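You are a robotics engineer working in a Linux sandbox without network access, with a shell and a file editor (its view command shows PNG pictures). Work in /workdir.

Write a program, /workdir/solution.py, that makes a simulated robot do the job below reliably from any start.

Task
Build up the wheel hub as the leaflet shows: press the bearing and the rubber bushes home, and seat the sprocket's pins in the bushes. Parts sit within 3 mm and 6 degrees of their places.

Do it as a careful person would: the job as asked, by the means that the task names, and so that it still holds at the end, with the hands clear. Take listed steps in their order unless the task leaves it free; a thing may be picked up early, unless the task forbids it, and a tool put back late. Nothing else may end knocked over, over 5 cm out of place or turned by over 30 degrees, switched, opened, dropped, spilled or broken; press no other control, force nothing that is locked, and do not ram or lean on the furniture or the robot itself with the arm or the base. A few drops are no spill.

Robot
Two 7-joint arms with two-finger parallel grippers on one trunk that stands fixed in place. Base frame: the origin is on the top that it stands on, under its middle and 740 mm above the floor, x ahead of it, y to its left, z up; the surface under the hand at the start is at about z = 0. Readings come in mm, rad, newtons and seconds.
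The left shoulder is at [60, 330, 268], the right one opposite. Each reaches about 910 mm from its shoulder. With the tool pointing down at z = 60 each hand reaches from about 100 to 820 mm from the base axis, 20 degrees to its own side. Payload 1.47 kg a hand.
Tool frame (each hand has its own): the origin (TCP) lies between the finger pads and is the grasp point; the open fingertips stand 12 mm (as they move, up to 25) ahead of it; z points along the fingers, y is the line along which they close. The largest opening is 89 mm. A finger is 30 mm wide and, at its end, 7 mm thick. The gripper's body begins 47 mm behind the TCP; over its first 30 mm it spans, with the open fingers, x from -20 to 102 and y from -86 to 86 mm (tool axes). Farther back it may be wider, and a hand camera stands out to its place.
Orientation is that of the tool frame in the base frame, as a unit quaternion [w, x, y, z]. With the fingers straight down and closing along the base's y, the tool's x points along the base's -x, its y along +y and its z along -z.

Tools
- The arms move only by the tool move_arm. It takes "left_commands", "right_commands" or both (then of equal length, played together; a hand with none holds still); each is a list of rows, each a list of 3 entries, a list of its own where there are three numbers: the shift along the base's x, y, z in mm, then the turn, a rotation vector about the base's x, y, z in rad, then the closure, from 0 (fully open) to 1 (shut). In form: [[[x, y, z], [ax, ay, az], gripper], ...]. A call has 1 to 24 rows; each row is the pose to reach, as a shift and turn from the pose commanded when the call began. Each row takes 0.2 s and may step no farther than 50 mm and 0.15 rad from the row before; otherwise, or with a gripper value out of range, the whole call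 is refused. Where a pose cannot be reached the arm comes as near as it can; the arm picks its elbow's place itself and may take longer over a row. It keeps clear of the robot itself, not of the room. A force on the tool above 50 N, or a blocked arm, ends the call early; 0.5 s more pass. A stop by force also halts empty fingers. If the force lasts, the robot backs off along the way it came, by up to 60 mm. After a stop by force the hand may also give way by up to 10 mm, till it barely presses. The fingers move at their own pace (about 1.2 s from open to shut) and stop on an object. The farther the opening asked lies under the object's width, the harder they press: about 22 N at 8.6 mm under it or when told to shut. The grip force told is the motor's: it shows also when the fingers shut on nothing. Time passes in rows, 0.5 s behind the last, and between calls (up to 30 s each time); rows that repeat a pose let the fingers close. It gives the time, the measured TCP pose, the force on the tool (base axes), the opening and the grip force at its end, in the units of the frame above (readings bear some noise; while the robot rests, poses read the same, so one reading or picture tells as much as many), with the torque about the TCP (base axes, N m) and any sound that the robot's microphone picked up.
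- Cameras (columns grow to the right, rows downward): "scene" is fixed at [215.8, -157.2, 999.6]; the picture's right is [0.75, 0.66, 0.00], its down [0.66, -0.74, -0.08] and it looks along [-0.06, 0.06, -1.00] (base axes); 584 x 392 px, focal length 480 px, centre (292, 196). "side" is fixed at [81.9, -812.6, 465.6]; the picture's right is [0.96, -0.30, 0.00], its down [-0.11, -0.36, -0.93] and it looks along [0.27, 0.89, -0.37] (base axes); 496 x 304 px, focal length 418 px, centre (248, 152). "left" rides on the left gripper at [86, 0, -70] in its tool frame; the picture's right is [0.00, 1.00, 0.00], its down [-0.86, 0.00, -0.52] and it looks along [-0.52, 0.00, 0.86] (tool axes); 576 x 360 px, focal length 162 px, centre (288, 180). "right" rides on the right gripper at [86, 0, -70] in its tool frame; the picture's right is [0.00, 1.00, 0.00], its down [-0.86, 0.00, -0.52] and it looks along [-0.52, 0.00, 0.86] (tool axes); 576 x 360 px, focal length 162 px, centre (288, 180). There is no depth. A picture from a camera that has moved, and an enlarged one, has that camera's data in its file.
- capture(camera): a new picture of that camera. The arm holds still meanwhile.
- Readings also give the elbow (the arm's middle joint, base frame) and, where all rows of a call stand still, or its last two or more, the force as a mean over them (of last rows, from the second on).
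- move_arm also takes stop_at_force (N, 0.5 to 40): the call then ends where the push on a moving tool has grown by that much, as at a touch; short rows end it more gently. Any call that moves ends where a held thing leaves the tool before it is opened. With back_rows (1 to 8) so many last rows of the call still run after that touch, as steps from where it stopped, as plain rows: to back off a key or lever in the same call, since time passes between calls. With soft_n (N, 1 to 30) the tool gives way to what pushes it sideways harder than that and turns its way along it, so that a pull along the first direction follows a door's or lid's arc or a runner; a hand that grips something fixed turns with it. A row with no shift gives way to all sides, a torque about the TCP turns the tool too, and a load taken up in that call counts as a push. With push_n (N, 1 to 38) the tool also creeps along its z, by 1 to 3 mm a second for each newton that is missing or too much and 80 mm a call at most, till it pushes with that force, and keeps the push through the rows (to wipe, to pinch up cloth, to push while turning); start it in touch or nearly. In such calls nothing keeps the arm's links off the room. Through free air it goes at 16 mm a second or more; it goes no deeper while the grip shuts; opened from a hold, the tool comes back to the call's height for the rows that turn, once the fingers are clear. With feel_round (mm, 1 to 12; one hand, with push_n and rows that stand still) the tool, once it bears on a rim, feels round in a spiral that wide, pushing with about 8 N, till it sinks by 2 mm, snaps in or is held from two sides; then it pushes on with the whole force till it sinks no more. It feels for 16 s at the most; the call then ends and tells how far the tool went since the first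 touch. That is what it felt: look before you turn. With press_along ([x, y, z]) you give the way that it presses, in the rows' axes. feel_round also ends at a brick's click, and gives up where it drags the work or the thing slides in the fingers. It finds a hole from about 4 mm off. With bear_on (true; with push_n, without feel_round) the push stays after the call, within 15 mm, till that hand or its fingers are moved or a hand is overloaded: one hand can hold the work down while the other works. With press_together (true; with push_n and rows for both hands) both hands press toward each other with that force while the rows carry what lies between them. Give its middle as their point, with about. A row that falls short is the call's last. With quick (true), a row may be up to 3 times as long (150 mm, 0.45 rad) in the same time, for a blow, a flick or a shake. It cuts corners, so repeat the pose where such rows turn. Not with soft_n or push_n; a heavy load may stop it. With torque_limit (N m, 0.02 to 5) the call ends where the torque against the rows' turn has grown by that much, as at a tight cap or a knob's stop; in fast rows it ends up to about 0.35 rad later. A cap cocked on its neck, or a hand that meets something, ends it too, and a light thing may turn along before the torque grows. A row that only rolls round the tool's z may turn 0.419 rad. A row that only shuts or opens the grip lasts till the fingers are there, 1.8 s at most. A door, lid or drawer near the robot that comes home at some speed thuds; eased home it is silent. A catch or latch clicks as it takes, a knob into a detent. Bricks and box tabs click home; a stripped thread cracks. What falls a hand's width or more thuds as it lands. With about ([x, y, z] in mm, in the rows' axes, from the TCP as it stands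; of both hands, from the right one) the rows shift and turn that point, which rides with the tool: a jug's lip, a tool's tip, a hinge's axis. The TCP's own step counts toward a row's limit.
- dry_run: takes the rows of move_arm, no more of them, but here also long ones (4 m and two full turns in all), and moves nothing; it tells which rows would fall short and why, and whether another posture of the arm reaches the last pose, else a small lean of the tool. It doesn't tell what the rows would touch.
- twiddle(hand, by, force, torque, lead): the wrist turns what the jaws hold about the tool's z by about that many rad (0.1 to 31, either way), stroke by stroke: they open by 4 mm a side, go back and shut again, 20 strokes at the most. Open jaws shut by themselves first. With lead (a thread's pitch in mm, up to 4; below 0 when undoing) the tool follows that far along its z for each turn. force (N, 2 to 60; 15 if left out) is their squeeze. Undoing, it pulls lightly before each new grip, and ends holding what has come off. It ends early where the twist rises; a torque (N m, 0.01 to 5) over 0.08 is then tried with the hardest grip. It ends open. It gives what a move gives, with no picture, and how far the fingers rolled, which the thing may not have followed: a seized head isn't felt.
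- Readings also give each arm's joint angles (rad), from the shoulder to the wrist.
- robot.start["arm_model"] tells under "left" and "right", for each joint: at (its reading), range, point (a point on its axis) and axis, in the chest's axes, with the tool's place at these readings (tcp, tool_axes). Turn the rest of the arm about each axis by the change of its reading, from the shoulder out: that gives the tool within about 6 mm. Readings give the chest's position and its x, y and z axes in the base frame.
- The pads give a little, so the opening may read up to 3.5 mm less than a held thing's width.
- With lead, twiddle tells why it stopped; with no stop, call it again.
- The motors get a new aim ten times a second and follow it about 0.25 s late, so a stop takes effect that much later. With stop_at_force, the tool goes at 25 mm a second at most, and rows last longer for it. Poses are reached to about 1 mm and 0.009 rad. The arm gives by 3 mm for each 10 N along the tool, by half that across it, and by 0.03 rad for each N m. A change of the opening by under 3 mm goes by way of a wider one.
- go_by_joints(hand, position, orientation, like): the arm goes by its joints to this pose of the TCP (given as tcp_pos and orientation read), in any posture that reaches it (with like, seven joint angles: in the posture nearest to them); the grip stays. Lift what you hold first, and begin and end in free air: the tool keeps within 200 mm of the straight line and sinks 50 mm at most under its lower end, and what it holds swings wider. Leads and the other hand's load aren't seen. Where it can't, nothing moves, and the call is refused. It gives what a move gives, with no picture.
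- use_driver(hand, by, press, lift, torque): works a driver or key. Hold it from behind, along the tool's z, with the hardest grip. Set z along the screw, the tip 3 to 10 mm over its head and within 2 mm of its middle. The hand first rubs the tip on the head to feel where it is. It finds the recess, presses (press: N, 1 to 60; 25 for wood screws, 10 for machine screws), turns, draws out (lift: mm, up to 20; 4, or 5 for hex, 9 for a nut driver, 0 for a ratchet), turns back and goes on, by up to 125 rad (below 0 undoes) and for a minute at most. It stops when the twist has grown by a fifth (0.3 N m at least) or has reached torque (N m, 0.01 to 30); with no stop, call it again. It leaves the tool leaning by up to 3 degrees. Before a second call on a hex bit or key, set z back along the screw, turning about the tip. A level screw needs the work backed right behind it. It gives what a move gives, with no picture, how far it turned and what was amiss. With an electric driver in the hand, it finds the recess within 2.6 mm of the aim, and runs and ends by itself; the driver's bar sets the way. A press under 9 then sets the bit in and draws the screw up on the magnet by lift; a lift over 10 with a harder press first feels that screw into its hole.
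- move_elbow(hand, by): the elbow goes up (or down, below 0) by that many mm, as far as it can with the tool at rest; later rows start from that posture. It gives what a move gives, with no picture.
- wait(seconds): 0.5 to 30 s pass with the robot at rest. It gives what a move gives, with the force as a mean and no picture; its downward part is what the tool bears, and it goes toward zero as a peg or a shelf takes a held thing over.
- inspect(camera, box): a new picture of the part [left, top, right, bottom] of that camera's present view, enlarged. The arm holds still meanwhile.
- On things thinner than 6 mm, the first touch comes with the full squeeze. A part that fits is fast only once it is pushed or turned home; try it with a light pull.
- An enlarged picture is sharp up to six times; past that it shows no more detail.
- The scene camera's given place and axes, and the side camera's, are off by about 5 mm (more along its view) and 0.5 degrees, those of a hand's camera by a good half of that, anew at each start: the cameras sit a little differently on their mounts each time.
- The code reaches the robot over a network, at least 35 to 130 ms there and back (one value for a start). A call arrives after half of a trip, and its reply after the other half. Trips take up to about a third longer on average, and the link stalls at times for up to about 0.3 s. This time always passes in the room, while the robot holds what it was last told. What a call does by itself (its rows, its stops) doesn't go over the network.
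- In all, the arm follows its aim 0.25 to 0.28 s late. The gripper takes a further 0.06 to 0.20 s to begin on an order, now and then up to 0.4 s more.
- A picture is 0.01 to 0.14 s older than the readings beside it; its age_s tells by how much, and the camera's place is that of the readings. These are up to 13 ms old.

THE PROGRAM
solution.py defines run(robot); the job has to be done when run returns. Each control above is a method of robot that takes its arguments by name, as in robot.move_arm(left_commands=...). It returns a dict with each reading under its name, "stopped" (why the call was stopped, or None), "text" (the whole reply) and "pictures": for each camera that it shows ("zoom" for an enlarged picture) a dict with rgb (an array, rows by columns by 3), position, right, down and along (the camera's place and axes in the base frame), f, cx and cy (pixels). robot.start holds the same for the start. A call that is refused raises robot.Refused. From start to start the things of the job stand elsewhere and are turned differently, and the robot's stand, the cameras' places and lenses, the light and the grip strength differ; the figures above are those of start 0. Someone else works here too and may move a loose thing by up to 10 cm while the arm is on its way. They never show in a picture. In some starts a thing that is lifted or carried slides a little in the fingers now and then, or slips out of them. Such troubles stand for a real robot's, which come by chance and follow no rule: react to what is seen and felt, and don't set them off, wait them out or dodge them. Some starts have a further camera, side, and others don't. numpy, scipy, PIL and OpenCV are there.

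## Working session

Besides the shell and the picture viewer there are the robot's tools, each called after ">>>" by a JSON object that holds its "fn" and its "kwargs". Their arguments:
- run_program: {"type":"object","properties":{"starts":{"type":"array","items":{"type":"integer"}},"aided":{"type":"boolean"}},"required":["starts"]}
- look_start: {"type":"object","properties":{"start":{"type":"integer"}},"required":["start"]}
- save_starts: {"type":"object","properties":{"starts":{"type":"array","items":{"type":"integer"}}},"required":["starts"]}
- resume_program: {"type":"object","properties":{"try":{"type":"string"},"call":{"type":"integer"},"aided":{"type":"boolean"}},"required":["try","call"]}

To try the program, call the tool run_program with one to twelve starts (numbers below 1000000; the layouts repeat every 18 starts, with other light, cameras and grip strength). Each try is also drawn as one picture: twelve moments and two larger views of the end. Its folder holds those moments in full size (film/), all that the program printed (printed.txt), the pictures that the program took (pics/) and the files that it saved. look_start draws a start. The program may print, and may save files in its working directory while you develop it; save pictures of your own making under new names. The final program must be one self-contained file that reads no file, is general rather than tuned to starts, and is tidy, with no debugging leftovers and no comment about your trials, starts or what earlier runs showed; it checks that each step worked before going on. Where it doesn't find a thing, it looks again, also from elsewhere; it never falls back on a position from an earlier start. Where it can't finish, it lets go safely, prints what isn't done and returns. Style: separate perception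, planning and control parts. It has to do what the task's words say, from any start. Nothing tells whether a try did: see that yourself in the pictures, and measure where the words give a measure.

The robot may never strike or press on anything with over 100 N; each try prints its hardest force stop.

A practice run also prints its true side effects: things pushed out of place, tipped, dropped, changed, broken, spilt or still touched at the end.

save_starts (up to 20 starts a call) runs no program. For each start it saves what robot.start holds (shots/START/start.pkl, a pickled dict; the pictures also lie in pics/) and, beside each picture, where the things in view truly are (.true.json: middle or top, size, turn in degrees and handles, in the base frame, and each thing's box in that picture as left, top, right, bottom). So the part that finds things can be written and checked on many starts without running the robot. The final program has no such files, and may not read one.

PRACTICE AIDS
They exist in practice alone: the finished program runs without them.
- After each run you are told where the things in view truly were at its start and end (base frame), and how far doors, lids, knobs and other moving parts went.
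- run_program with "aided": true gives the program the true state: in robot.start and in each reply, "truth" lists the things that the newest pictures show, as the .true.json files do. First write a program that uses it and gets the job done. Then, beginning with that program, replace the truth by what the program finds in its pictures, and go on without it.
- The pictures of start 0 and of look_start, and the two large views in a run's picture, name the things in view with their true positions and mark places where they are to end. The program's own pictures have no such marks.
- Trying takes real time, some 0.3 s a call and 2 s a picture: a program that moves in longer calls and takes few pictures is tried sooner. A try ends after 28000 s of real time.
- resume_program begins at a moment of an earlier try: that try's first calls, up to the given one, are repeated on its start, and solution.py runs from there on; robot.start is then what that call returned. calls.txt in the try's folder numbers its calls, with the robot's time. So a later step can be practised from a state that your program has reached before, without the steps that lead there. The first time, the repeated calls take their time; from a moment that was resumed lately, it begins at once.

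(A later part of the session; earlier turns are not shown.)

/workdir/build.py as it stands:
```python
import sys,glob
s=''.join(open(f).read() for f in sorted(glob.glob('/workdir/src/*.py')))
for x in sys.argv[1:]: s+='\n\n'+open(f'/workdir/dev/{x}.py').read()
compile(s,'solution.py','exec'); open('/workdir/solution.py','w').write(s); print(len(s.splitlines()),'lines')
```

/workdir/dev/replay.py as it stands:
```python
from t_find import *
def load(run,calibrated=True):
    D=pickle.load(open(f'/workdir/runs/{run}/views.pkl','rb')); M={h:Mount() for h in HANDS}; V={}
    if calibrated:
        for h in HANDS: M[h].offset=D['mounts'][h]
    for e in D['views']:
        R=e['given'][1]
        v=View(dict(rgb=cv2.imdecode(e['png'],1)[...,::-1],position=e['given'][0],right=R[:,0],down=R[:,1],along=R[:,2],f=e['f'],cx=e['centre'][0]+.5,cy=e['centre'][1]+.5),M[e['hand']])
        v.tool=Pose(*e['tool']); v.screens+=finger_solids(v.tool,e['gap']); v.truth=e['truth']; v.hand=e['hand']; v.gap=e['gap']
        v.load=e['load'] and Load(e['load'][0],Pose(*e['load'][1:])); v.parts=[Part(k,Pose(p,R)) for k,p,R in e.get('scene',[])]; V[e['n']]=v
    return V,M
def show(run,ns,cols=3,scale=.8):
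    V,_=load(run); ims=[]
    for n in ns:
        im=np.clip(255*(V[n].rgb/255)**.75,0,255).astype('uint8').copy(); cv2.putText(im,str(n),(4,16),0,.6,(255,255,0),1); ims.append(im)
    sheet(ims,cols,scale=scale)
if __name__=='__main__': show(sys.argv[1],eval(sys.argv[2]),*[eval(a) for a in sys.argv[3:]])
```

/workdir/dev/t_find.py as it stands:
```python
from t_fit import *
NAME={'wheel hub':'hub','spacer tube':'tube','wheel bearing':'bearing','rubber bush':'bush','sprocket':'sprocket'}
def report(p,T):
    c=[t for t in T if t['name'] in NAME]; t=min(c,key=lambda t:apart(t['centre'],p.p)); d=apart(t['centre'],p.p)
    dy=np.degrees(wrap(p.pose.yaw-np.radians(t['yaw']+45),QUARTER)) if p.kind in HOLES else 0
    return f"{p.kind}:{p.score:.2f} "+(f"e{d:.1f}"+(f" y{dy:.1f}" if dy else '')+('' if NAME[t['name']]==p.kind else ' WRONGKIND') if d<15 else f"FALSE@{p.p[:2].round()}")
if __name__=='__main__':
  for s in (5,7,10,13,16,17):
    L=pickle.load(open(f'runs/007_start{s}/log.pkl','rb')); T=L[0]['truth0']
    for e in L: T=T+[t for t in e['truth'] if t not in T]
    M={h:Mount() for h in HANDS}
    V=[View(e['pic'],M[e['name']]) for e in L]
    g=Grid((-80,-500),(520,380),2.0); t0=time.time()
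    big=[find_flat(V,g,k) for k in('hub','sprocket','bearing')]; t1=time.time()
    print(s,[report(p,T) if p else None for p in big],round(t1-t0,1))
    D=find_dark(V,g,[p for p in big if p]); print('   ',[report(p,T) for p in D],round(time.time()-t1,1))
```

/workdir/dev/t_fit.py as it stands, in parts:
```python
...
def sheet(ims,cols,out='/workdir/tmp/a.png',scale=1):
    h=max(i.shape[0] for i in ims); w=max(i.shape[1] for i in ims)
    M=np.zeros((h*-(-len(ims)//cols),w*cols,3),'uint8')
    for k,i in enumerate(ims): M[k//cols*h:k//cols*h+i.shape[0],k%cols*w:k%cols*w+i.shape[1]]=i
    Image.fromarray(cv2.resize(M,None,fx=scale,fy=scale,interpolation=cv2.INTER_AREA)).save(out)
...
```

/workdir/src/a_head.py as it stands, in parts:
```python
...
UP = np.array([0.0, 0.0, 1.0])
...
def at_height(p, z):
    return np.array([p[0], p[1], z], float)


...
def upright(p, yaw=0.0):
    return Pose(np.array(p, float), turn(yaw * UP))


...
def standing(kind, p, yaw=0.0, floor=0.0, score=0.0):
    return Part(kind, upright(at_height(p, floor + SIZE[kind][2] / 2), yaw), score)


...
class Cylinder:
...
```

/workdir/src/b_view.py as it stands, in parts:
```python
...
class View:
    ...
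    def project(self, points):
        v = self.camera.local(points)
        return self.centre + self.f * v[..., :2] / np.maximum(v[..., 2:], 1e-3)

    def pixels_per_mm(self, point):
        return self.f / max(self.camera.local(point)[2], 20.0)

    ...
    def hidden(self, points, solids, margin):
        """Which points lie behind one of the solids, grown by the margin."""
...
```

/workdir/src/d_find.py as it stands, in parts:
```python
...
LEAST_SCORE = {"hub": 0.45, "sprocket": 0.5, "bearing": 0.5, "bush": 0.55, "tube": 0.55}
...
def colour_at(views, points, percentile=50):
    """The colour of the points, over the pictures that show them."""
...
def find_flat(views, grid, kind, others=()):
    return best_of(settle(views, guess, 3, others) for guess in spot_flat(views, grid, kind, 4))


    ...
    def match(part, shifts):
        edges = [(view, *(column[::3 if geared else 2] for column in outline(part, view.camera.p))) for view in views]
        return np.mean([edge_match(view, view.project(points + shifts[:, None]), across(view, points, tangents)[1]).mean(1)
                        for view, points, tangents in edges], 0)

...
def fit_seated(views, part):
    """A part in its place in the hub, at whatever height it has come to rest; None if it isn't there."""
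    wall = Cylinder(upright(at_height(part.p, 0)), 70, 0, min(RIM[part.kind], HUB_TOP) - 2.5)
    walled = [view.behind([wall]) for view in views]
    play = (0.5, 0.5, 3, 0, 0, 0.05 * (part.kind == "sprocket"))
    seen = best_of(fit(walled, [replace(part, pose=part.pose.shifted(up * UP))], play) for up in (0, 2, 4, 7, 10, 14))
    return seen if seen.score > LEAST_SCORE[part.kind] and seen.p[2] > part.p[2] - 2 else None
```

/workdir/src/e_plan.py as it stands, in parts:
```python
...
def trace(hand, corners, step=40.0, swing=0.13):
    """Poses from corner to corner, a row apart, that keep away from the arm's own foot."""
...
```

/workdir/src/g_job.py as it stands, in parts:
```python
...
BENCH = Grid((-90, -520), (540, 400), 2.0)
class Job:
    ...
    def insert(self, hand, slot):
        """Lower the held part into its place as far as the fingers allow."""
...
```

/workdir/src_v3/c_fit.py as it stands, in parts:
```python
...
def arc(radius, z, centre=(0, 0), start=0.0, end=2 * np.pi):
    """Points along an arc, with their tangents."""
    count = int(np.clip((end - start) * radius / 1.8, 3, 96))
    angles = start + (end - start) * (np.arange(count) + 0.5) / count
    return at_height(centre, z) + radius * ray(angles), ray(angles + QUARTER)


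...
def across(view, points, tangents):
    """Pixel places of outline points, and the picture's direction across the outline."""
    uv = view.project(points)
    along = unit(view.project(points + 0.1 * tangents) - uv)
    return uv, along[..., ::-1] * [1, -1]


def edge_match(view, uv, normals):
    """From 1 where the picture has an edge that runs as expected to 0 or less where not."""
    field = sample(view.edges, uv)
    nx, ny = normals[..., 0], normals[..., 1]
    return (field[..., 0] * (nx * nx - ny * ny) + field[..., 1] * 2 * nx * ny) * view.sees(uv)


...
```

>>> {"fn": "run_program", "kwargs": {"starts": [9,10,11,12,14,15], "aided": true}}

```text
start 9: the program ran to its end; ended at 370 s after 247 calls; force stops 0; side effects: none; picture: runs/015_start9/film.png
truly, at the start (base frame, mm): wheel hub middle [194.0, -9.0, 28.0], turned 175.0 degrees; spacer tube middle [139.0, 168.0, 17.0], turned 20.0 degrees; sprocket middle [200.0, -254.0, 21.0], turned -5.0 degrees; wheel bearing middle [377.0, 33.0, 5.0], turned -174.0 degrees; rubber bush middle [332.0, -116.0, 11.0], turned -77.0 degrees; rubber bush middle [345.0, -58.0, 11.0], turned 55.0 degrees; rubber bush middle [377.0, 99.0, 11.0], turned 159.0 degrees; rubber bush middle [86.0, 92.0, 11.0], turned 138.0 degrees; wheel hub leaflet middle [571.0, -58.0, 133.0], turned -77.0 degrees; rusty spring middle [415.0, 285.0, 59.0], turned -90.0 degrees; blue shroud middle [330.0, 285.0, 39.0], turned -90.0 degrees; top eye middle [245.0, 300.0, 21.0], turned -90.0 degrees; new spring middle [385.0, 370.0, 59.0], turned -90.0 degrees; carburettor leaflet middle [464.0, -540.0, 133.0], turned -90.0 degrees; brass float middle [235.0, -415.0, 18.0], turned -90.0 degrees; spring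 guide middle [310.0, 370.0, 9.0], turned -90.0 degrees
truly, at the end (base frame, mm): wheel hub middle [195.0, -9.0, 28.0], turned 174.0 degrees; spacer tube middle [195.0, -9.0, 29.0], turned 23.0 degrees; sprocket middle [195.0, -9.0, 68.0], turned -6.0 degrees; wheel bearing middle [195.0, -9.0, 51.0], turned -180.0 degrees; rubber bush middle [225.0, 15.0, 51.0], turned -47.0 degrees; rubber bush middle [171.0, 20.0, 51.0], turned 73.0 degrees; rubber bush middle [219.0, -39.0, 51.0], turned 145.0 degrees; rubber bush middle [166.0, -33.0, 51.0], turned 135.0 degrees; scrap tray middle [325.0, 645.0, 15.0], turned -90.0 degrees; blue shroud middle [330.0, 285.0, 39.0], turned -90.0 degrees; new spring middle [385.0, 370.0, 59.0], turned -90.0 degrees; top eye middle [245.0, 300.0, 21.0], turned -90.0 degrees; wheel hub leaflet middle [571.0, -58.0, 133.0], turned -77.0 degrees
The hub is built up.

start 10: the program ran to its end; ended at 406 s after 277 calls; force stops 0; side effects: none; picture: runs/015_start10/film.png
truly, at the start (base frame, mm): wheel hub middle [232.0, -188.0, 28.0], turned -96.0 degrees; spacer tube middle [326.0, 24.0, 17.0], turned 88.0 degrees; sprocket middle [254.0, -347.0, 21.0], turned -173.0 degrees; wheel bearing middle [3.0, -92.0, 5.0], turned -116.0 degrees; rubber bush middle [107.0, -188.0, 11.0], turned 120.0 degrees; rubber bush middle [192.0, 99.0, 11.0], turned 4.0 degrees; rubber bush middle [44.0, -159.0, 11.0], turned -91.0 degrees; rubber bush middle [90.0, -112.0, 11.0], turned 180.0 degrees; wheel hub leaflet middle [456.0, -227.0, 133.0], turned -92.0 degrees; carburettor leaflet middle [414.0, -690.0, 133.0], turned -90.0 degrees; rusty spring middle [365.0, 135.0, 59.0], turned -90.0 degrees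; blue shroud middle [280.0, 135.0, 39.0], turned -90.0 degrees; new spring middle [335.0, 220.0, 59.0], turned -90.0 degrees; carburettor body middle [159.0, -690.0, 38.0], turned -90.0 degrees; top eye middle [195.0, 150.0, 21.0], turned -90.0 degrees; float chamber lid middle [100.0, -565.0, 17.0], turned -90.0 degrees
truly, at the end (base frame, mm): wheel hub middle [233.0, -189.0, 28.0], turned -96.0 degrees; spacer tube middle [234.0, -189.0, 29.0], turned 107.0 degrees; sprocket middle [233.0, -189.0, 68.0], turned 174.0 degrees; wheel bearing middle [233.0, -189.0, 51.0], turned 106.0 degrees; rubber bush middle [210.0, -159.0, 51.0], turned 3.0 degrees; rubber bush middle [257.0, -218.0, 51.0], turned -95.0 degrees; wheel hub leaflet middle [456.0, -227.0, 133.0], turned -92.0 degrees; reed valve middle [335.0, 735.0, 31.0], turned -90.0 degrees; scrap tray middle [275.0, 495.0, 15.0], turned -90.0 degrees; blue shroud middle [280.0, 135.0, 39.0], turned -90.0 degrees; rusty spring middle [365.0, 135.0, 59.0], turned -90.0 degrees
Setback: the left arm fell short
The hub is built up.

start 11: the program ran to its end; ended at 467 s after 278 calls; force stops 0; side effects: none; picture: runs/015_start11/film.png
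truly, at the start (base frame, mm): wheel hub middle [275.0, -45.0, 28.0], turned -90.0 degrees; spacer tube middle [185.0, -14.0, 17.0], turned -12.0 degrees; sprocket middle [254.0, -208.0, 21.0], turned -100.0 degrees; wheel bearing middle [288.0, 54.0, 5.0], turned -180.0 degrees; rubber bush middle [354.0, -153.0, 11.0], turned -166.0 degrees; rubber bush middle [198.0, 112.0, 11.0], turned 73.0 degrees; rubber bush middle [53.0, 85.0, 11.0], turned -64.0 degrees; rubber bush middle [119.0, 62.0, 11.0], turned 145.0 degrees; wheel hub leaflet middle [550.0, 19.0, 133.0], turned -91.0 degrees; rusty spring middle [415.0, 285.0, 59.0], turned -90.0 degrees; blue shroud middle [330.0, 285.0, 39.0], turned -90.0 degrees; brass float middle [235.0, -415.0, 18.0], turned -90.0 degrees; carburettor leaflet middle [464.0, -540.0, 133.0], turned -90.0 degrees; new spring middle [385.0, 370.0, 59.0], turned -90.0 degrees; float chamber lid middle [150.0, -415.0, 17.0], turned -90.0 degrees; top eye middle [245.0, 300.0, 21.0], turned -90.0 degrees
truly, at the end (base frame, mm): wheel hub middle [271.0, -48.0, 28.0], turned -91.0 degrees; spacer tube middle [271.0, -49.0, 29.0], turned -8.0 degrees; sprocket middle [271.0, -48.0, 68.0], turned 178.0 degrees; wheel bearing middle [271.0, -48.0, 51.0], turned 179.0 degrees; rubber bush middle [245.0, -20.0, 51.0], turned -166.0 degrees; rubber bush middle [298.0, -22.0, 51.0], turned 67.0 degrees; rubber bush middle [297.0, -75.0, 51.0], turned -59.0 degrees; rubber bush middle [243.0, -74.0, 51.0], turned 81.0 degrees; wheel hub leaflet middle [550.0, 19.0, 133.0], turned -91.0 degrees; scrap tray middle [325.0, 645.0, 15.0], turned -90.0 degrees; new spring middle [385.0, 370.0, 59.0], turned -90.0 degrees
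Setback: the bush didn't go in
Setback: the bush isn't where it was
The hub is built up.

start 12: the program ran to its end; ended at 351 s after 239 calls; force stops 0; side effects: none; picture: runs/015_start12/film.png
truly, at the start (base frame, mm): wheel hub middle [264.0, -24.0, 28.0], turned -93.0 degrees; spacer tube middle [186.0, -170.0, 17.0], turned 123.0 degrees; sprocket middle [301.0, -218.0, 21.0], turned -38.0 degrees; wheel bearing middle [143.0, -70.0, 5.0], turned 151.0 degrees; rubber bush middle [105.0, 12.0, 11.0], turned 49.0 degrees; rubber bush middle [276.0, 176.0, 11.0], turned -2.0 degrees; rubber bush middle [366.0, 138.0, 11.0], turned 89.0 degrees; rubber bush middle [359.0, 17.0, 11.0], turned -88.0 degrees; rusty spring middle [415.0, 285.0, 59.0], turned -90.0 degrees; wheel hub leaflet middle [530.0, -42.0, 133.0], turned -85.0 degrees; blue shroud middle [330.0, 285.0, 39.0], turned -90.0 degrees; new spring middle [385.0, 370.0, 59.0], turned -90.0 degrees; top eye middle [245.0, 300.0, 21.0], turned -90.0 degrees; brass float middle [235.0, -415.0, 18.0], turned -90.0 degrees; carburettor leaflet middle [464.0, -540.0, 133.0], turned -90.0 degrees; spring guide middle [310.0, 370.0, 9.0], turned -90.0 degrees
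truly, at the end (base frame, mm): wheel hub middle [264.0, -24.0, 28.0], turned -93.0 degrees; spacer tube middle [264.0, -24.0, 29.0], turned 112.0 degrees; sprocket middle [264.0, -24.0, 68.0], turned -3.0 degrees; wheel bearing middle [264.0, -24.0, 51.0], turned 152.0 degrees; rubber bush middle [292.0, 1.0, 51.0], turned 50.0 degrees; rubber bush middle [238.0, 4.0, 51.0], turned 3.0 degrees; rubber bush middle [236.0, -50.0, 51.0], turned 104.0 degrees; rubber bush middle [290.0, -52.0, 51.0], turned -83.0 degrees; wheel hub leaflet middle [530.0, -42.0, 133.0], turned -85.0 degrees; scrap tray middle [325.0, 645.0, 15.0], turned -90.0 degrees; blue shroud middle [330.0, 285.0, 39.0], turned -90.0 degrees; new spring middle [385.0, 370.0, 59.0], turned -90.0 degrees; rusty spring middle [415.0, 285.0, 59.0], turned -90.0 degrees
The hub is built up.

start 14: the program ran to its end; ended at 760 s after 430 calls; force stops 0; side effects: none; picture: runs/015_start14/film.png
truly, at the start (base frame, mm): wheel hub middle [188.0, -21.0, 28.0], turned -87.0 degrees; spacer tube middle [86.0, 41.0, 17.0], turned -101.0 degrees; sprocket middle [228.0, -228.0, 21.0], turned 44.0 degrees; wheel bearing middle [354.0, -40.0, 5.0], turned -156.0 degrees; rubber bush middle [193.0, 178.0, 11.0], turned 75.0 degrees; rubber bush middle [165.0, 94.0, 11.0], turned -124.0 degrees; rubber bush middle [355.0, -165.0, 11.0], turned -21.0 degrees; rubber bush middle [301.0, 36.0, 11.0], turned 121.0 degrees; wheel hub leaflet middle [553.0, -44.0, 133.0], turned -92.0 degrees; rusty spring middle [415.0, 285.0, 59.0], turned -90.0 degrees; blue shroud middle [330.0, 285.0, 39.0], turned -90.0 degrees; new spring middle [385.0, 370.0, 59.0], turned -90.0 degrees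; top eye middle [245.0, 300.0, 21.0], turned -90.0 degrees; brass float middle [235.0, -415.0, 18.0], turned -90.0 degrees; carburettor leaflet middle [464.0, -540.0, 133.0], turned -90.0 degrees; spring guide middle [310.0, 370.0, 9.0], turned -90.0 degrees
truly, at the end (base frame, mm): wheel hub middle [186.0, -25.0, 28.0], turned -88.0 degrees; sprocket middle [186.0, -24.0, 68.0], turned 92.0 degrees; wheel bearing middle [186.0, -25.0, 51.0], turned -158.0 degrees; rubber bush middle [212.0, 3.0, 51.0], turned 63.0 degrees; rubber bush middle [159.0, 1.0, 51.0], turned -116.0 degrees; rubber bush middle [214.0, -51.0, 51.0], turned 34.0 degrees; rubber bush middle [160.0, -53.0, 51.0], turned 157.0 degrees; scrap tray middle [325.0, 645.0, 15.0], turned -90.0 degrees; wheel hub leaflet middle [553.0, -44.0, 133.0], turned -92.0 degrees; new spring middle [385.0, 370.0, 59.0], turned -90.0 degrees
Setback: the bearing isn't seen in its place
Setback: the bearing isn't where it was
Setback: the fingers didn't close on the bush
Setback: the bush slipped out of the left hand
Setback: the bush didn't go in
The hub is built up.

start 15: the program ran to its end; ended at 409 s after 270 calls; force stops 0; side effects: none; picture: runs/015_start15/film.png
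truly, at the start (base frame, mm): wheel hub middle [266.0, -20.0, 28.0], turned -92.0 degrees; spacer tube middle [302.0, 199.0, 17.0], turned 160.0 degrees; sprocket middle [213.0, -222.0, 21.0], turned -145.0 degrees; wheel bearing middle [342.0, 145.0, 5.0], turned -76.0 degrees; rubber bush middle [84.0, 169.0, 11.0], turned 47.0 degrees; rubber bush middle [353.0, -127.0, 11.0], turned 148.0 degrees; rubber bush middle [281.0, 120.0, 11.0], turned 16.0 degrees; rubber bush middle [222.0, 104.0, 11.0], turned -134.0 degrees; rusty spring middle [415.0, 285.0, 59.0], turned -90.0 degrees; blue shroud middle [330.0, 285.0, 39.0], turned -90.0 degrees; new spring middle [385.0, 370.0, 59.0], turned -90.0 degrees; wheel hub leaflet middle [551.0, -17.0, 133.0], turned -98.0 degrees; top eye middle [245.0, 300.0, 21.0], turned -90.0 degrees; spring guide middle [310.0, 370.0, 9.0], turned -90.0 degrees; new bump stop middle [245.0, 380.0, 10.0], turned -90.0 degrees; brass float middle [235.0, -415.0, 18.0], turned -90.0 degrees
truly, at the end (base frame, mm): wheel hub middle [265.0, -16.0, 28.0], turned -94.0 degrees; spacer tube middle [265.0, -15.0, 29.0], turned 157.0 degrees; sprocket middle [264.0, -16.0, 68.0], turned -93.0 degrees; wheel bearing middle [265.0, -16.0, 51.0], turned -75.0 degrees; rubber bush middle [290.0, -44.0, 51.0], turned 158.0 degrees; rubber bush middle [240.0, 13.0, 51.0], turned 19.0 degrees; rubber bush middle [236.0, -41.0, 51.0], turned -130.0 degrees; wheel hub leaflet middle [551.0, -17.0, 133.0], turned -98.0 degrees; scrap tray middle [325.0, 645.0, 15.0], turned -90.0 degrees; blue shroud middle [330.0, 285.0, 39.0], turned -90.0 degrees; rusty spring middle [415.0, 285.0, 59.0], turned -90.0 degrees; new spring middle [385.0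, 370.0, 59.0], turned -90.0 degrees; top eye middle [245.0, 300.0, 21.0], turned -90.0 degrees
The hub is built up.
```

```bash
cd /workdir && cat dev/ctx.sh; grep -n "^do_step\|^ !!\|^  !!" runs/015_start14/trace.txt | cut -c1-100 | head -30; awk '/^do_step 1/{c++} c==1' runs/015_start14/trace.txt | grep -v "route\|inspect\|first_in" | cut -c1-250 | sed -n '14,50p'
```

```text
#!/bin/bash
# ctx.sh RUN PATTERN BEFORE AFTER [width]
grep -B${3:-6} -A${4:-1} -E "$2" runs/$1/trace.txt | sed -E 's/ cpu[0-9.]+//; s/^ +/ /; s/stopped in row ([0-9]+) \((left|right) hand\): /S\1:/; s/the force on the tool changed by as much as was asked; the commanded pose now lies[^{]*/touch /; s/ j7 [-0-9.]+ el[-0-9,.]+//; s/, .press_along.: \[0, 0, -1\]//; s/  +/ /g; s/stop_at_force/saf/' | cut -c1-${5:-230}
1:do_step 0
127:do_step 1
177:  !! Setback("the bearing isn't seen in its place")
178:do_step 1
244:  !! Setback("the bearing isn't where it was")
245:do_step 1
321:do_step 2
348:  !! Setback("the fingers didn't close on the bush")
349:do_step 2
457:do_step 3
524:do_step 4
551:  !! Dropped('the bush slipped out of the left hand')
552:do_step 4
630:  !! Setback("the bush didn't go in")
631:do_step 4
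682:do_step 5
746:do_step 6
    hover right <bearing [ 0.  0. 23.] lean0.0 yaw0.0 s0.00 true[354.0, -40.0, 5.0] tilt0>
        -> Way(0.0 right Aim([187.5 -21.7  82.3] 45 0) 44)  cpu0.0
      travel right Aim([187.5 -21.7 112.4] 45 0)
        #76 t137.8 12  r [189.7 -23.  110.5] F[ 0.5  0.3 -0.7] gap31.8 j7 -0.1 el528,1.1 
      see_hub right
        -> View <hub [188.  -21.1  28. ] lean0.0 yaw48.0 s0.91 true[188.0, -21.0, 28.0] tilt0 yaw48> cpu0.1
      see_load right
        fit_in_hand View <bearing [190.1 -22.6  87.1] lean0.5 yaw0.5 s0.00 true[190.0, -23.0, 87.0] tilt0>
          -> <bearing [189.9 -22.7  87.3] lean0.4 yaw0.5 s0.90 true[190.0, -23.0, 87.0] tilt0>  cpu0.2
        -> None inhand [ 0.3 -0.  23.2] cpu0.2
      -> True  cpu0.5
    insert right <bearing [ 0.  0. 23.] lean0.0 yaw0.0 s0.00 true[190.0, -23.0, 87.0] tilt0>
      #79 t139.9 4  r [185.7 -21.5  93.4] F[1.5 0.  0.1] gap31.8 j7 -0.1 el535,1.2 
      #80 t140.9 2  r [186.9 -20.7  91.3] F[ 0.1  0.2 -0.7] gap31.8 j7 -0.1 el532,1.2 
      #81 t141.9 2  r [187.  -20.7  91.3] F[ 1.1 -0.3  0.1] gap31.8 j7 -0.1 el532,1.2 
      #82 t142.9 2  r [187.6 -21.1  89.9] F[-0.2  0.3 -0.3] gap31.8 j7 -0.1 el533,1.2 
      #83 t144.7 5 {'stop_at_force': 3} r [187.8 -20.9  83.4] F[-0.5 -0.3 -1. ] gap31.8 j7 -0.1 el540,1.2 stopped in row 5 (right hand): the force on the tool changed by as much as was asked; the commanded pose now lies on the row's line, as far alon
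      #84 t146.3 5 {'push_n': 3.5, 'press_along': [0, 0, -1]} r [187.9 -20.9  82.4] F[-0.9 -2.3  3.1] gap31.8 j7 -0.1 el540,1.2 
      #85 t148.0 5 {'push_n': 3.5, 'press_along': [0, 0, -1]} r [187.8 -21.   82.2] F[-0.9 -0.8  2.4] gap31.4 j7 -0.1 el537,1.2 
      see_hub right
        -> View <hub [187.9 -21.   28. ] lean0.0 yaw48.0 s0.94 true[188.0, -21.0, 28.0] tilt0 yaw48> cpu0.1
    let_go right
      #87 t149.6 2  r [187.7 -21.4  81. ] F[0.2 0.4 0.7] gap43.5 j7 -0.1 el536,1.2 
      #88 t150.8 3  r [187.4 -20.2 120.3] F[ 0.6 -0.6 -0.4] gap43.5 j7 -0.1 el526,1.1 
    sits right <bearing [ 0.  0. 23.] lean0.0 yaw0.0 s0.00 true[188.0, -21.0, 59.0] tilt9>
      fit_seated <bearing [187.9 -21.   51. ] lean0.0 yaw48.0 s0.00 true[188.0, -21.0, 57.0] tilt21>
      -> False  cpu0.2
    !! Setback("the bearing isn't seen in its place")
  !! Setback("the bearing isn't seen in its place")
```

```bash
cd /workdir && sed -n '112,126p;207,320p' runs/015_start14/trace.txt | grep -v "route\|inspect\|first_in\|travel\|move_elbow" | sed -E 's/ cpu[0-9.]+//; s/^ +/ /; s/stopped in row ([0-9]+) \((left|right) hand\): /S\1:/; s/the force on the tool changed.*/touch/; s/ j7 [-0-9.]+ el[-0-9,.]+//; s/, .press_along.: \[0, 0, -1\]//; s/  +/ /g; s/stop_at_force/saf/' | cut -c1-210
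```

```text
 insert right <tube [0. 0. 1.] lean0.0 yaw0.0 s0.00 true[188.0, -21.0, 101.0] tilt1>
 #60 t115.2 4 r [190.7 -17.3 111.4] F[ 0. 0. -1.1] gap17.0 
 #61 t116.2 2 r [190.3 -18.8 111.5] F[ 0. 0.2 -0.5] gap17.0 
 #62 t119.6 14 {'saf': 3} r [189.9 -20.1 84.9] F[-0.1 1. -0.1] gap17.0 
 see_hub right
 -> View <hub [187.8 -21.4 28. ] lean0.0 yaw47.8 s0.93 true[188.0, -21.0, 28.0] tilt0 yaw48>
 let_go right
 #64 t121.2 2 r [189.9 -20.1 84.8] F[-0.2 -0.2 1.2] gap29.8 
 #65 t122.5 3 r [190.9 -21.3 125.8] F[-0.2 -0.5 0. ] gap29.8 
 sits right <tube [0. 0. 1.] lean0.0 yaw0.0 s0.00 true[188.0, -22.0, 53.0] tilt0>
 fit_seated <tube [187.8 -21.4 29. ] lean0.0 yaw47.8 s0.00 true[189.0, -21.0, 29.0] tilt0>
 -> <tube [187.9 -21.2 30.3] lean0.0 yaw47.8 s0.59 true[189.0, -21.0, 29.0] tilt0> 
 -> True 
 locate_hub
 -> True 
 -> 12 views [<sprocket [ 228.1 -228.3 21. ] lean0.0 yaw89.5 s0.92 true[228.0, -228.0, 21.0] tilt0 yaw89>, <bush [163.4 94.3 11. ] lean0.0 yaw0.0 s0.88 true[165.0, 94.0, 11.0] tilt0>, <bush [299.4 36.5 11. ] le
 pick <bearing [247.7 384.8 5. ] lean0.0 yaw0.0 s0.54 true[188.0, -21.0, 57.0] tilt21> <bearing [ 0. 0. 23.] lean0.0 yaw0.0 s0.00 true[188.0, -21.0, 57.0] tilt21>
 #115 t200.5 22 r [ 261.6 -591. 421.7] F[-0.4 0.1 -0.3] gap88.8 
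 #117 dry left hand would fall short: row 7, 8, 9, 10 (row 7: joint 1, 2 at its end (1 is at the shoulder); short by 32.0 mm and 0.0 rad; another posture of the arm reaches the last pose)
 #118 dry left hand would fall short: row 7, 8, 9, 10 (row 7: joint 1, 2 at its end (1 is at the shoulder); short by 32.0 mm and 0.0 rad; another posture of the arm reaches the last pose)
 -> Way(9.2 left Aim([247.2 385.3 30.1] 135 -12) 54) 
 #120 t207.5 22 l [219.8 324.1 370.1] F[-0.2 0.7 -0.3] gap54.1 
 #121 t212.8 22 l [252.8 377.6 189.2] F[-0.4 0.7 -0.9] gap54.1 
 #122 t215.1 6 l [255.1 376.1 78.6] F[-0.1 -0.2 0.8] gap54.1 
 confirm View <bearing [247.7 384.8 5. ] lean0.0 yaw0.0 s0.54 true[188.0, -21.0, 57.0] tilt21>
 examine bearing [247.7 384.8 5. ]
 look_round [247.7 384.8 5. ] 110.6
 #124 t221.0 22 l [249.6 394.1 143.4] F[ 0.5 -2. 0.7] gap88.9 
 #125 t224.4 14 l [248.2 404.1 144.1] F[-0.2 0. 0.1] gap88.9 
 #127 t228.1 14 l [227.6 390.1 143.9] F[ 0.7 0.2 -0.1] gap88.9 
 #129 t233.2 22 l [258.9 367.5 144.7] F[ 0. -0.6 -0.8] gap88.9 
 -> 3 views 
 find_strays bearing
 -> [<bearing [246.8 381.5 9.9] lean44.4 yaw29.1 s0.46 true[188.0, -21.0, 57.0] tilt21>, <bearing [247.9 378.5 9.4] lean24.7 yaw30.2 s0.44 true[188.0, -21.0, 57.0] tilt21>, <bearing [243.2 305.9 19.4] lean88.8 
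 !! Setback("the bearing isn't where it was")
 !! Setback("the bearing isn't where it was")
 !! Setback("the bearing isn't where it was")
do_step 1
 bring bearing 1
 gather bearing
 survey
 #131 t242.5 5 l [260.5 368.6 340.5] F[0.4 0.3 0.9] gap88.9 
 #132 t247.5 22 l [401.6 220.6 375.5] F[-0.4 0. 0.5] gap88.9 r [ 498.1 -193.6 398. ] F[-0.3 0.3 -0.3] gap88.8 j7 -2.3 el567,0.2 
 #133 t251.8 18 l [496.5 121.4 398.9] F[0.4 0.2 0.4] gap88.9 r [ 498.1 -193.6 397.9] F[-0.5 -0.7 -0.7] gap88.8 j7 -2.3 el567,0.2 
 #136 t255.0 4 l [499.5 123.2 399.9] F[-1. 0.3 -0.2] gap88.9 r [ 499.8 -193. 400.4] F[ 1. -0.7 0.1] gap88.8 j7 -2.3 el564,0.2 
 #139 t257.0 5 l [449. 124.4 401.9] F[-0.6 -0.7 -0.2] gap88.9 r [ 452.2 -194. 400.3] F[-0.2 0.1 1.1] gap88.8 j7 -2.3 el568,0.2 
 #142 t258.9 5 l [448.9 172.5 401.2] F[-0.6 -0.3 0.4] gap88.9 r [ 448.9 -243.5 400. ] F[ 0.3 -1.1 -0.5] gap88.8 j7 -2.4 el567,0.1 
 #145 t261.9 10 l [192.8 123.3 398.3] F[0. 1.5 0.3] gap88.9 r [ 191.5 -151. 397. ] F[-0.3 0.1 -0.5] gap88.8 j7 -2.1 el486,0.3 
 #148 t265.6 4 l [188.9 122.9 399.2] F[-1. 0. 0.8] gap88.9 r [ 189.1 -153.4 401.6] F[0.9 0. 0.2] gap88.8 j7 -1.9 el506,0.2 
 #151 t267.6 5 l [238.6 125.6 399.5] F[0.2 0.1 0.2] gap88.9 r [ 235.5 -151.5 401.2] F[0.2 0.2 0.1] gap88.8 j7 -1.9 el521,0.1 
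 #154 t269.5 5 l [238.3 171.6 400.1] F[0.4 0.6 0. ] gap88.9 r [ 238.8 -204.9 400. ] F[ 0. 0.6 -0.6] gap88.8 j7 -2.0 el506,0.0 
 locate_hub
 -> True 
 -> 12 views [<sprocket [ 228.4 -228.6 21. ] lean0.0 yaw89.5 s0.82 true[228.0, -228.0, 21.0] tilt0 yaw89>, <bush [163.8 94.6 11. ] lean0.0 yaw0.0 s0.82 true[165.0, 94.0, 11.0] tilt0>, <bush [299.9 36.8 11. ] le
 find_strays bearing
 -> [<bearing [246.4 383.1 12.7] lean51.0 yaw28.4 s0.53 true[188.0, -21.0, 57.0] tilt21>, <bearing [186.9 -21. 55.6] lean11.3 yaw60.4 s0.86 true[188.0, -21.0, 57.0] tilt21>] 
 examine bearing [186.9 -21. 55.6]
 look_round [186.9 -21. 55.6] 110.6
 #157 t304.8 22 r [ 264.3 -588.8 419.7] F[ 0.5 -0.5 0.2] gap88.8 
 #159 t309.6 15 l [208.3 -22.6 146. ] F[-0.5 0.7 0. ] gap88.9 
 #161 t314.3 19 l [181.4 -1.2 141.6] F[0.4 0.3 0.5] gap88.9 
 #163 t318.9 19 l [169.6 -31.7 143.8] F[-0.8 -0.6 -0.5] gap88.9 
 -> 3 views 
 fit_seated <bearing [188. -21.1 51. ] lean0.0 yaw47.6 s0.00 true[188.0, -21.0, 57.0] tilt21>
 -> <bearing [187.3 -22. 55.8] lean0.0 yaw47.6 s0.80 true[188.0, -21.0, 57.0] tilt21> 
 press_home <bearing [ 0. 0. 23.] lean0.0 yaw0.0 s0.00 true[188.0, -21.0, 57.0] tilt21>
 -> Way(0.3 left Aim([188. -21.1 80.5] 30 0) 0) 
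 #166 t322.4 5 l [184.9 -19.5 114.5] F[ 0. -0.3 -0.1] gap0.0 
 #167 t323.4 2 l [185.1 -19.5 115.2] F[-0.5 0.1 0.9] gap0.0 
 #168 t324.9 4 l [188.8 -21.9 97.7] F[ 0.2 -0.5 -0.2] gap0.0 
 #169 t325.9 2 l [189.3 -20.7 97.7] F[ 0.6 0.3 -0.9] gap0.0 
 #170 t326.9 2 l [189.4 -22.7 99.4] F[1.3 0.5 1.4] gap0.0 
 #171 t327.9 2 l [188.5 -20.3 97.7] F[-0.5 0. 0.8] gap0.0 
 #172 t329.6 12 {'saf': 4} l [189.2 -21.7 91.7] F[-0.2 -0.6 -0.7] gap0.0 S5:touch
 #173 t331.7 22 {'saf': 15} l [189.2 -21.9 91.5] F[-0.7 1.3 2.4] gap0.0 S7:touch
 #174 t333.8 22 {'saf': 15} l [188.8 -21.3 91.6] F[1.2 0.3 1.7] gap0.0 S8:touch
 #175 t338.0 22 {'saf': 28} l [188.5 -22.1 80.4] F[-0.3 0.7 1.3] gap0.0 S18:touch
 #176 t339.9 6 l [187. -21.5 125.8] F[ 0.4 -0.1 0. ] gap0.0 
 sits left <bearing [ 0. 0. 23.] lean0.0 yaw0.0 s0.00 true[188.0, -21.0, 57.0] tilt21>
 fit_seated <bearing [188. -21.1 51. ] lean0.0 yaw47.6 s0.00 true[188.0, -21.0, 51.0] tilt0>
 -> <bearing [188.2 -21.5 51. ] lean0.0 yaw47.6 s0.98 true[188.0, -21.0, 51.0] tilt0> 
 -> True 
 -> True 
```

```bash
cd /workdir && dev/ctx.sh 015_start14 "^      !! Setback..the fingers didn" 10 0 200; echo ======; dev/ctx.sh 015_start14 "^      !! Setback..the bush didn" 20 0 200 | grep -v "route\|inspect"; echo ======;  dev/ctx.sh 015_start11 "^      !! Setback..the bush didn" 20 0 200| grep -v "route\|inspect"; echo =====; dev/ctx.sh 015_start10 "^        !! Setback..the left arm" 9 0 230
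```

```text
 -> <bush [192.3 178. 11. ] lean0.0 yaw0.0 s0.80 true[193.0, 178.0, 11.0] tilt0> 
 #186 t358.2 4 r [191.2 179.3 68.5] F[ 0.8 0.1 -0.5] gap44.1 
 #187 t359.3 2 r [191.7 179.1 69.6] F[-1.1 -0.2 -0.6] gap44.1 
 #188 t360.3 2 r [192.7 178.6 69.3] F[0. 0.1 0.1] gap44.1 
 #189 t361.4 2 r [192.4 178.8 70.6] F[-0.3 0.1 0.3] gap44.1 
 #190 t364.0 10 {'saf': 6} r [190.7 177.2 36.6] F[ 0.3 -0.1 -0.9] gap44.1 
 #191 t365.2 3 r [192.4 178.7 35.8] F[ 0.9 -0.1 -0.1] gap44.1 
 #192 t367.1 2 r [192.4 178.7 35.8] F[-0.2 -0.1 0. ] gap0.1 
 #193 t368.9 2 r [192.4 178.7 35.7] F[ 0.1 -0.5 -0.6] gap44.1 
 #194 t370.3 4 r [191.6 176.3 84.4] F[-0.3 -0.2 0.4] gap44.1 
 !! Setback("the fingers didn't close on the bush")
======
 see_hub right
 -> View <hub [188.1 -21.1 28. ] lean0.0 yaw48.0 s0.94 true[188.0, -21.0, 28.0] tilt0 yaw48>
 see_load right
 fit_in_hand View <bush [162.5 -50.4 95. ] lean0.1 yaw44.9 s0.00 true[163.0, -51.0, 96.0] tilt0>
 -> <bush [162.6 -50.5 95.4] lean0.3 yaw44.9 s0.93 true[163.0, -51.0, 96.0] tilt0> 
 -> None inhand [-0.4 0. 24.1]
 -> True 
 insert right <bush [-38. 0. 23.] lean0.0 yaw0.0 s0.00 true[160.0, 4.0, 51.0] tilt0>
 #346 t630.3 4 r [163. -50.5 97.4] F[ 0.6 0.1 -0.2] gap20.3 
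 #347 t631.4 2 r [163.4 -49.4 96.5] F[ 0.3 0.6 -0.6] gap20.3 
 #348 t633.2 9 {'saf': 3} r [162.6 -49.1 90.4] F[ 0.8 -1. 0.8] gap20.3 S6:touch 
 #349 t634.8 5 {'push_n': 3.5} r [163. -49.1 89.9] F[ 0.2 -1.8 2.9] gap20.3 
 #350 t636.5 5 {'push_n': 3.5} r [163.2 -49.2 87.5] F[-0.2 -0.5 0.4] gap20.3 
 #351 t654.5 5 {'push_n': 4, 'feel_round': 3} r [160.7 -52.8 81.2] F[0.8 0.3 4.3] gap20.3 the right tool went since the :[-2.7, -3.6, 0.0]
 see_hub right
 -> View <hub [185.9 -24.6 28. ] lean0.0 yaw46.7 s0.91 true[186.0, -25.0, 28.0] tilt0 yaw46>
 #353 t656.7 6 r [161.6 -50.1 117.1] F[ 0.3 0.2 -1. ] gap20.3 
 !! Setback("the bush didn't go in")
======
 -> View <hub [275.1 -44.9 28. ] lean0.0 yaw44.9 s0.91 true[275.0, -45.0, 28.0] tilt0 yaw45>
 see_load right
 fit_in_hand View <bush [247. -71.7 95.4] lean0.3 yaw0.1 s0.00 true[247.0, -72.0, 96.0] tilt1>
 -> <bush [246.5 -72.2 95.5] lean0.3 yaw0.1 s0.94 true[247.0, -72.0, 96.0] tilt1> 
 -> None inhand [ 5.1 -0.2 25. ]
 -> True 
 insert right <bush [ 0. 38. 23.] lean0.0 yaw0.0 s0.00 true[53.0, 85.0, 11.0] tilt0>
 #137 t214.3 4 r [249.5 -71.8 98.9] F[0.3 0.1 0.4] gap21.9 
 #138 t215.4 2 r [248.4 -72.3 97.4] F[ 0.2 0.9 -0.2] gap21.9 
 #139 t216.5 2 r [249. -70.8 98.7] F[0.4 0. 0.8] gap21.9 
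 #140 t217.6 2 r [247.9 -71.9 98.5] F[0. 0.1 0.7] gap21.9 
 #141 t219.3 8 {'saf': 3} r [248.3 -71. 91. ] F[ 0.3 -0.5 0.8] gap21.9 S6:touch 
 #142 t221.0 5 {'push_n': 3.5} r [248.3 -71.3 87.9] F[ 0.9 -0.9 0. ] gap21.9 
 #143 t230.6 5 {'push_n': 4, 'feel_round': 3} r [243.1 -73.3 84. ] F[-0.3 0.8 1.9] gap21.9 S5:it sank and bears again, or is held from two sides; the commanded pose is now the measured one the right t
 see_hub right
 -> View <hub [270.8 -47.8 28. ] lean0.0 yaw43.5 s0.88 true[271.0, -48.0, 28.0] tilt0 yaw44>
 #145 t232.8 6 r [248.6 -71.1 120.3] F[ 1. 0.2 -0.5] gap21.9 
 !! Setback("the bush didn't go in")
=====
 #81 dry left hand would fall short: row 8, 9, 10, 11, 12 (row 8: the arm would meet the other arm; short by 4.0 mm and 0.0 rad; another posture of the arm reaches the last pose)
 #82 dry left hand would fall short: row 8, 9, 10, 11, 12 (row 8: the arm would meet the other arm; short by 51.0 mm and 0.087 rad; another posture of the arm reaches the last pose)
 #83 dry left hand would fall short: row 8, 9, 10, 11, 12 (row 8: the arm would meet the other arm; short by 50.0 mm and 0.122 rad; another posture of the arm reaches the last pose)
 -> Way(8.1 left Aim([ 2.6 -91.3 30.1] -120 12) 54) 
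 travel left Aim([ -2.6 -100.3 79. ] -120 12) 53.8
 route 5 z421 room 13
 #85 t151.2 22 l [ 11.6 -64.1 420.9] F[ 0.3 -0.6 -0.7] gap54.1 
 #86 t153.4 22 l [ -3. -100.4 421.4] F[ 0.3 0.1 -0.7] gap54.1 left hand out of reach, approa:row 8 (row 8: the arm would meet the other arm; short by 0.0 mm and 0.175 rad)
 #87 t154.6 6 l [ -2.2 -100.1 323.6] F[0.2 0.1 0.4] gap54.1 left hand out of reach, approa:row 3 (row 3: the arm would meet the other arm; short by 17.0 mm and 0.0 rad)
 !! Setback('the left arm fell short')
```

```bash
cd /workdir && for k in tube bearing bush sprocket; do echo -n "$k: "; grep -h -A1 "fit_seated <$k" runs/01[1-5]_*/trace.txt | grep -- "-> <$k" | sed -E 's/.* s([0-9.]+) .*/\1/' | sort | tr '\n' ' ' | cut -c1-200; echo; done; echo "survey scores"; for k in hub tube bearing bush sprocket; do echo -n "$k: "; for f in runs/01[1-5]_*/trace.txt; do grep -m1 "12 views" $f; done | grep -o "<$k [^>]*>" | sed -E 's/.* s([0-9.]+)[ >].*/\1/' | sort | tr '\n' ' ' | cut -c1-130; echo; done; echo confirm;  for k in tube bearing bush sprocket; do echo -n "$k: "; grep -h -A1 "confirm View <$k" runs/01[1-5]_*/trace.txt | grep -- "-> <$k" | sed -E 's/.* s([0-9.]+) .*/\1/' | sort | tr '\n' ' ' | cut -c1-130; echo; done; echo inhand;  for k in tube bearing bush sprocket; do echo -n "$k: "; grep -h -A1 "fit_in_hand View <$k" runs/01[1-5]_*/trace.txt | grep -- "-> <$k" | sed -E 's/.* s([0-9.]+) .*/\1/' | sort | tr '\n' ' ' | cut -c1-130; echo; done; for r in runs/01[45]_*; do awk '/insert .* <bearing/{p=1} p&&/stop_at_force|push_n/{printf "%s ", $0~/push_n/?"P":($0~/stopped in/?"T":"free")} p&&/fit_seated/{print $NF; p=0}' $r/trace.txt; done
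```

```text
tube: 0.59 0.68 0.71 0.74 0.75 0.80 0.82 0.89 

bearing: 0.80 0.84 0.89 0.91 0.91 0.92 0.93 0.93 0.94 0.94 0.95 0.96 0.97 0.97 0.98 0.99 

bush: 0.55 0.56 0.57 0.58 0.58 0.69 0.71 0.74 0.75 0.78 0.81 0.82 0.83 0.83 0.84 0.86 0.86 0.87 0.87 0.87 0.89 0.89 0.90 0.90 0.92 0.92 0.92 0.93 0.93 0.93 0.93 0.94 0.94 0.94 0.94 0.95 0.95 0.95 0.95 0.95 

sprocket: 0.78 0.79 0.79 0.84 0.85 0.88 0.88 0.89 0.90 0.90 0.91 0.94 0.94 0.94 

survey scores
hub: 0.95 0.95 0.95 0.96 0.96 0.96 0.96 0.96 

tube: 0.66 0.66 0.70 0.71 0.74 0.80 0.82 0.84 

bearing: 0.83 0.85 0.88 0.88 0.88 0.89 0.94 0.94 

bush: 0.70 0.71 0.75 0.75 0.76 0.76 0.76 0.77 0.77 0.78 0.79 0.79 0.79 0.80 0.81 0.81 0.82 0.82 0.82 0.82 0.82 0.82 0.83 0.83 0.83 0.83 

sprocket: 0.84 0.85 0.85 0.86 0.88 0.89 0.89 0.89 

confirm
tube: 0.79 0.84 0.84 0.85 0.88 0.89 0.89 0.90 0.91 0.93 

bearing: 0.85 0.89 0.90 0.90 0.91 0.92 0.93 0.95 0.96 

bush: 0.78 0.78 0.79 0.79 0.80 0.80 0.80 0.81 0.81 0.81 0.82 0.83 0.84 0.84 0.84 0.85 0.85 0.85 0.86 0.86 0.86 0.86 0.86 0.87 0.88 0.88 

sprocket: 0.78 0.84 0.91 0.91 0.92 0.93 0.94 0.95 

inhand
tube: 0.76 0.79 0.87 0.88 0.92 0.92 0.93 0.93 

bearing: 0.75 0.78 0.80 0.80 0.81 0.81 0.82 0.82 0.84 0.84 0.84 0.84 0.85 0.85 0.85 0.86 0.86 0.86 0.86 0.86 0.86 0.87 0.87 0.87 0.88 0.88 

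bush: 0.66 0.66 0.71 0.72 0.73 0.73 0.74 0.75 0.76 0.76 0.77 0.83 0.83 0.83 0.85 0.86 0.86 0.87 0.87 0.87 0.87 0.88 0.88 0.88 0.88 0.89 

sprocket: 0.72 0.76 0.76 0.77 0.77 0.83 0.83 0.85 0.85 0.85 0.88 0.88 0.91 

free tilt0>
free tilt0>
free tilt0>
T P P tilt0>
free tilt0>
T P P tilt21>
T P P P P tilt0>
T P P tilt0>
```

```bash
cd /workdir && python3 build.py >/dev/null && cat > dev/t_tube.py <<'EOF'
from replay import *
import re,glob
ims=[]
for run in sorted(glob.glob('runs/01[45]_*')):
    L=open(run+'/trace.txt').read().split('\n'); V,M=load(run[5:])
    i=[k for k,l in enumerate(L) if re.match(r' *sits \w+ <tube',l)][0]; n=int(re.search(r'#(\d+)',L[i+1]).group(1))
    cal=[m for m in sorted(V) if V[m].tool.p[2]<300][:6]
    hub=[p for p in V[n].parts if p.kind=='hub'][0]; home=standing('tube',hub.p,floor=12); LEAST_SCORE['tube']=-1
    def ring(v):
        p,t=arc(6.25,46,hub.p); keep=~v.hidden(p,[Cylinder(upright(at_height(hub.p,0)),70,0,43)],1); return edge_match(v,*across(v,p,t)).mean()
    f=lambda W:(lambda s:'%.2f'%s.score if s else '-')(fit_seated(W,home))
    print(run,f([V[n]]),'%.2f'%ring(V[n]),'| empty',[f([V[m]]) for m in cal],f([V[m] for m in cal[:3]]),['%.2f'%ring(V[m]) for m in cal[:3]])
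    for v in (V[n],V[cal[0]]):
        c=v.project(at_height(hub.p,50)); r=24*v.pixels_per_mm(hub.p+25*UP)
        im=cv2.getRectSubPix(v.rgb,(int(2*r),int(2*r)),tuple(map(float,c))); ims.append(cv2.resize(np.clip(255*(im/255)**.75,0,255).astype('uint8'),(170,170)))
sheet(ims[::2]+ims[1::2],len(ims)//2,scale=1)
EOF
python3 dev/t_tube.py
```

```text
runs/014_start0 0.65 0.37 | empty ['0.52', '0.59', '0.59', '0.47', '0.69', '0.67'] 0.54 ['-0.14', '0.15', '0.09']
runs/014_start8 0.73 0.43 | empty ['0.49', '0.54', '0.62', '0.45', '0.46', '0.61'] 0.54 ['-0.00', '0.21', '0.14']
runs/015_start10 0.87 0.70 | empty ['0.45', '0.63', '0.57', '0.34', '0.41', '0.58'] 0.49 ['-0.09', '0.12', '-0.07']
runs/015_start11 0.67 0.69 | empty ['0.35', '0.64', '0.55', '0.36', '0.60', '0.62'] 0.48 ['-0.18', '0.24', '0.08']
runs/015_start12 0.95 0.94 | empty ['0.51', '0.55', '0.55', '0.40', '0.61', '0.58'] 0.54 ['-0.11', '0.06', '0.11']
runs/015_start14 0.62 0.44 | empty ['0.61', '0.60', '0.60', '0.62', '0.64', '0.61'] 0.56 ['-0.16', '0.17', '0.12']
runs/015_start15 0.66 0.57 | empty ['0.40', '0.54', '0.46', '0.30', '0.51', '0.43'] 0.42 ['0.36', '0.42', '0.28']
runs/015_start9 0.66 0.62 | empty ['0.56', '0.56', '0.59', '0.63', '0.58', '0.61'] 0.55 ['-0.14', '0.13', '0.04']
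```

View /workdir/tmp/a.png

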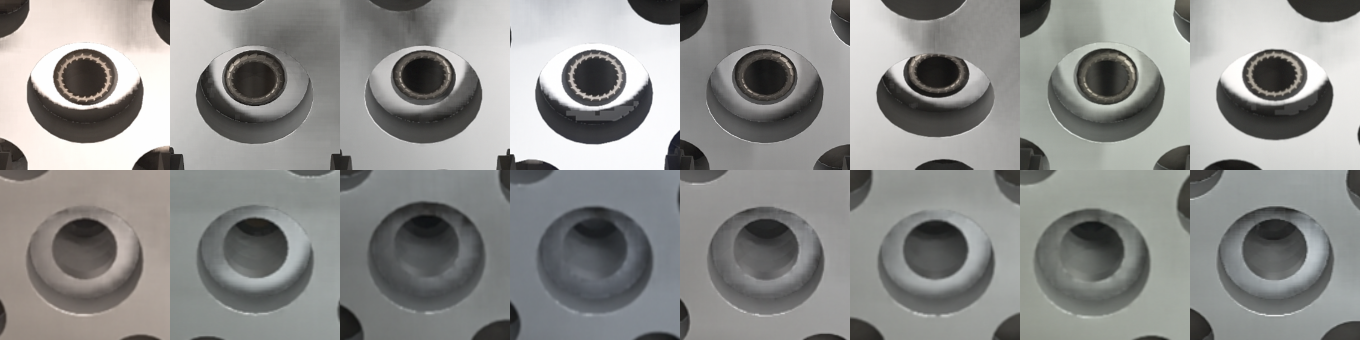

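```bash
cd /workdir && cat > /tmp/t2.py <<'EOF'
import sys; sys.path.insert(0,'/workdir/dev')
from replay import *
import re,glob
for run in sorted(glob.glob('runs/01[145]_*')):
    L=open(run+'/trace.txt').read().split('\n')
    try: V,M=load(run[5:])
    except Exception as e: continue
    i=[k for k,l in enumerate(L) if re.match(r' *sits \w+ <tube',l)]
    cal=[m for m in sorted(V) if V[m].tool.p[2]<300][:6]
    hub=find_flat([V[m] for m in cal[:3]],BENCH,'hub')
    def q(v): 
        a,b=(colour_at([v],arc(r,46,hub.p)[0]).max() for r in (4,12.5)); return '%.2f'%(a/b)
    print(run[5:],q(V[int(re.search(r'#(\d+)',L[i[0]+1]).group(1))]) if i else '','| empty',*[q(V[m]) for m in cal])
EOF
python3 /tmp/t2.py
```

```text
011_start1 0.09 | empty 0.70 0.15 0.14 0.54 0.26 0.11
011_start2 0.07 | empty 0.78 0.29 0.15 0.63 0.24 0.13
011_start3 0.15 | empty 0.46 0.23 0.24 0.58 0.23 0.14
011_start4  | empty 0.55 0.25 0.22 0.49 0.30 0.20
011_start5 0.19 | empty 0.70 0.17 0.36 0.82 0.38 0.14
011_start6 0.10 | empty 0.34 0.25 0.29 0.66 0.28 0.19
014_start0 0.13 | empty 0.52 0.24 0.19 0.63 0.26 0.19
014_start8 0.22 | empty 0.46 0.31 0.20 0.41 0.64 0.18
015_start10 0.15 | empty 0.85 0.42 0.20 0.71 0.49 0.22
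015_start11 0.11 | empty 0.74 0.18 0.19 0.86 0.34 0.14
015_start12 0.14 | empty 0.65 0.22 0.22 0.74 0.35 0.17
015_start14 0.09 | empty 0.41 0.14 0.10 0.45 0.22 0.08
015_start15 0.33 | empty 0.61 0.15 0.26 0.81 0.34 0.11
015_start9 0.09 | empty 0.46 0.34 0.19 0.53 0.29 0.19
```

```bash
cd /workdir && cat > /tmp/t3.py <<'EOF'
import sys; sys.path.insert(0,'/workdir/dev')
from replay import *
import re,glob
ims=[]
for run in ['014_start8','015_start14','015_start15','015_start9']:
    V,M=load(run); L=open('runs/'+run+'/trace.txt').read().split('\n')
    i=[k for k,l in enumerate(L) if re.match(r' *sits \w+ <tube',l)][0]; n=int(re.search(r'#(\d+)',L[i+1]).group(1))
    cal=[m for m in sorted(V) if V[m].tool.p[2]<300][:6]
    hub=[p for p in V[n].parts if p.kind=='hub'][0]
    for v in [V[m] for m in cal]+[V[n]]:
        c=v.project(at_height(hub.p,50)); r=20*v.pixels_per_mm(hub.p+25*UP)
        im=cv2.getRectSubPix(v.rgb,(int(2*r),int(2*r)),tuple(map(float,c))); ims.append(cv2.resize(np.clip(255*(im/255)**.6,0,255).astype('uint8'),(170,170)))
sheet(ims,7,scale=1)
EOF
python3 /tmp/t3.py
```

```text
(no output)
```

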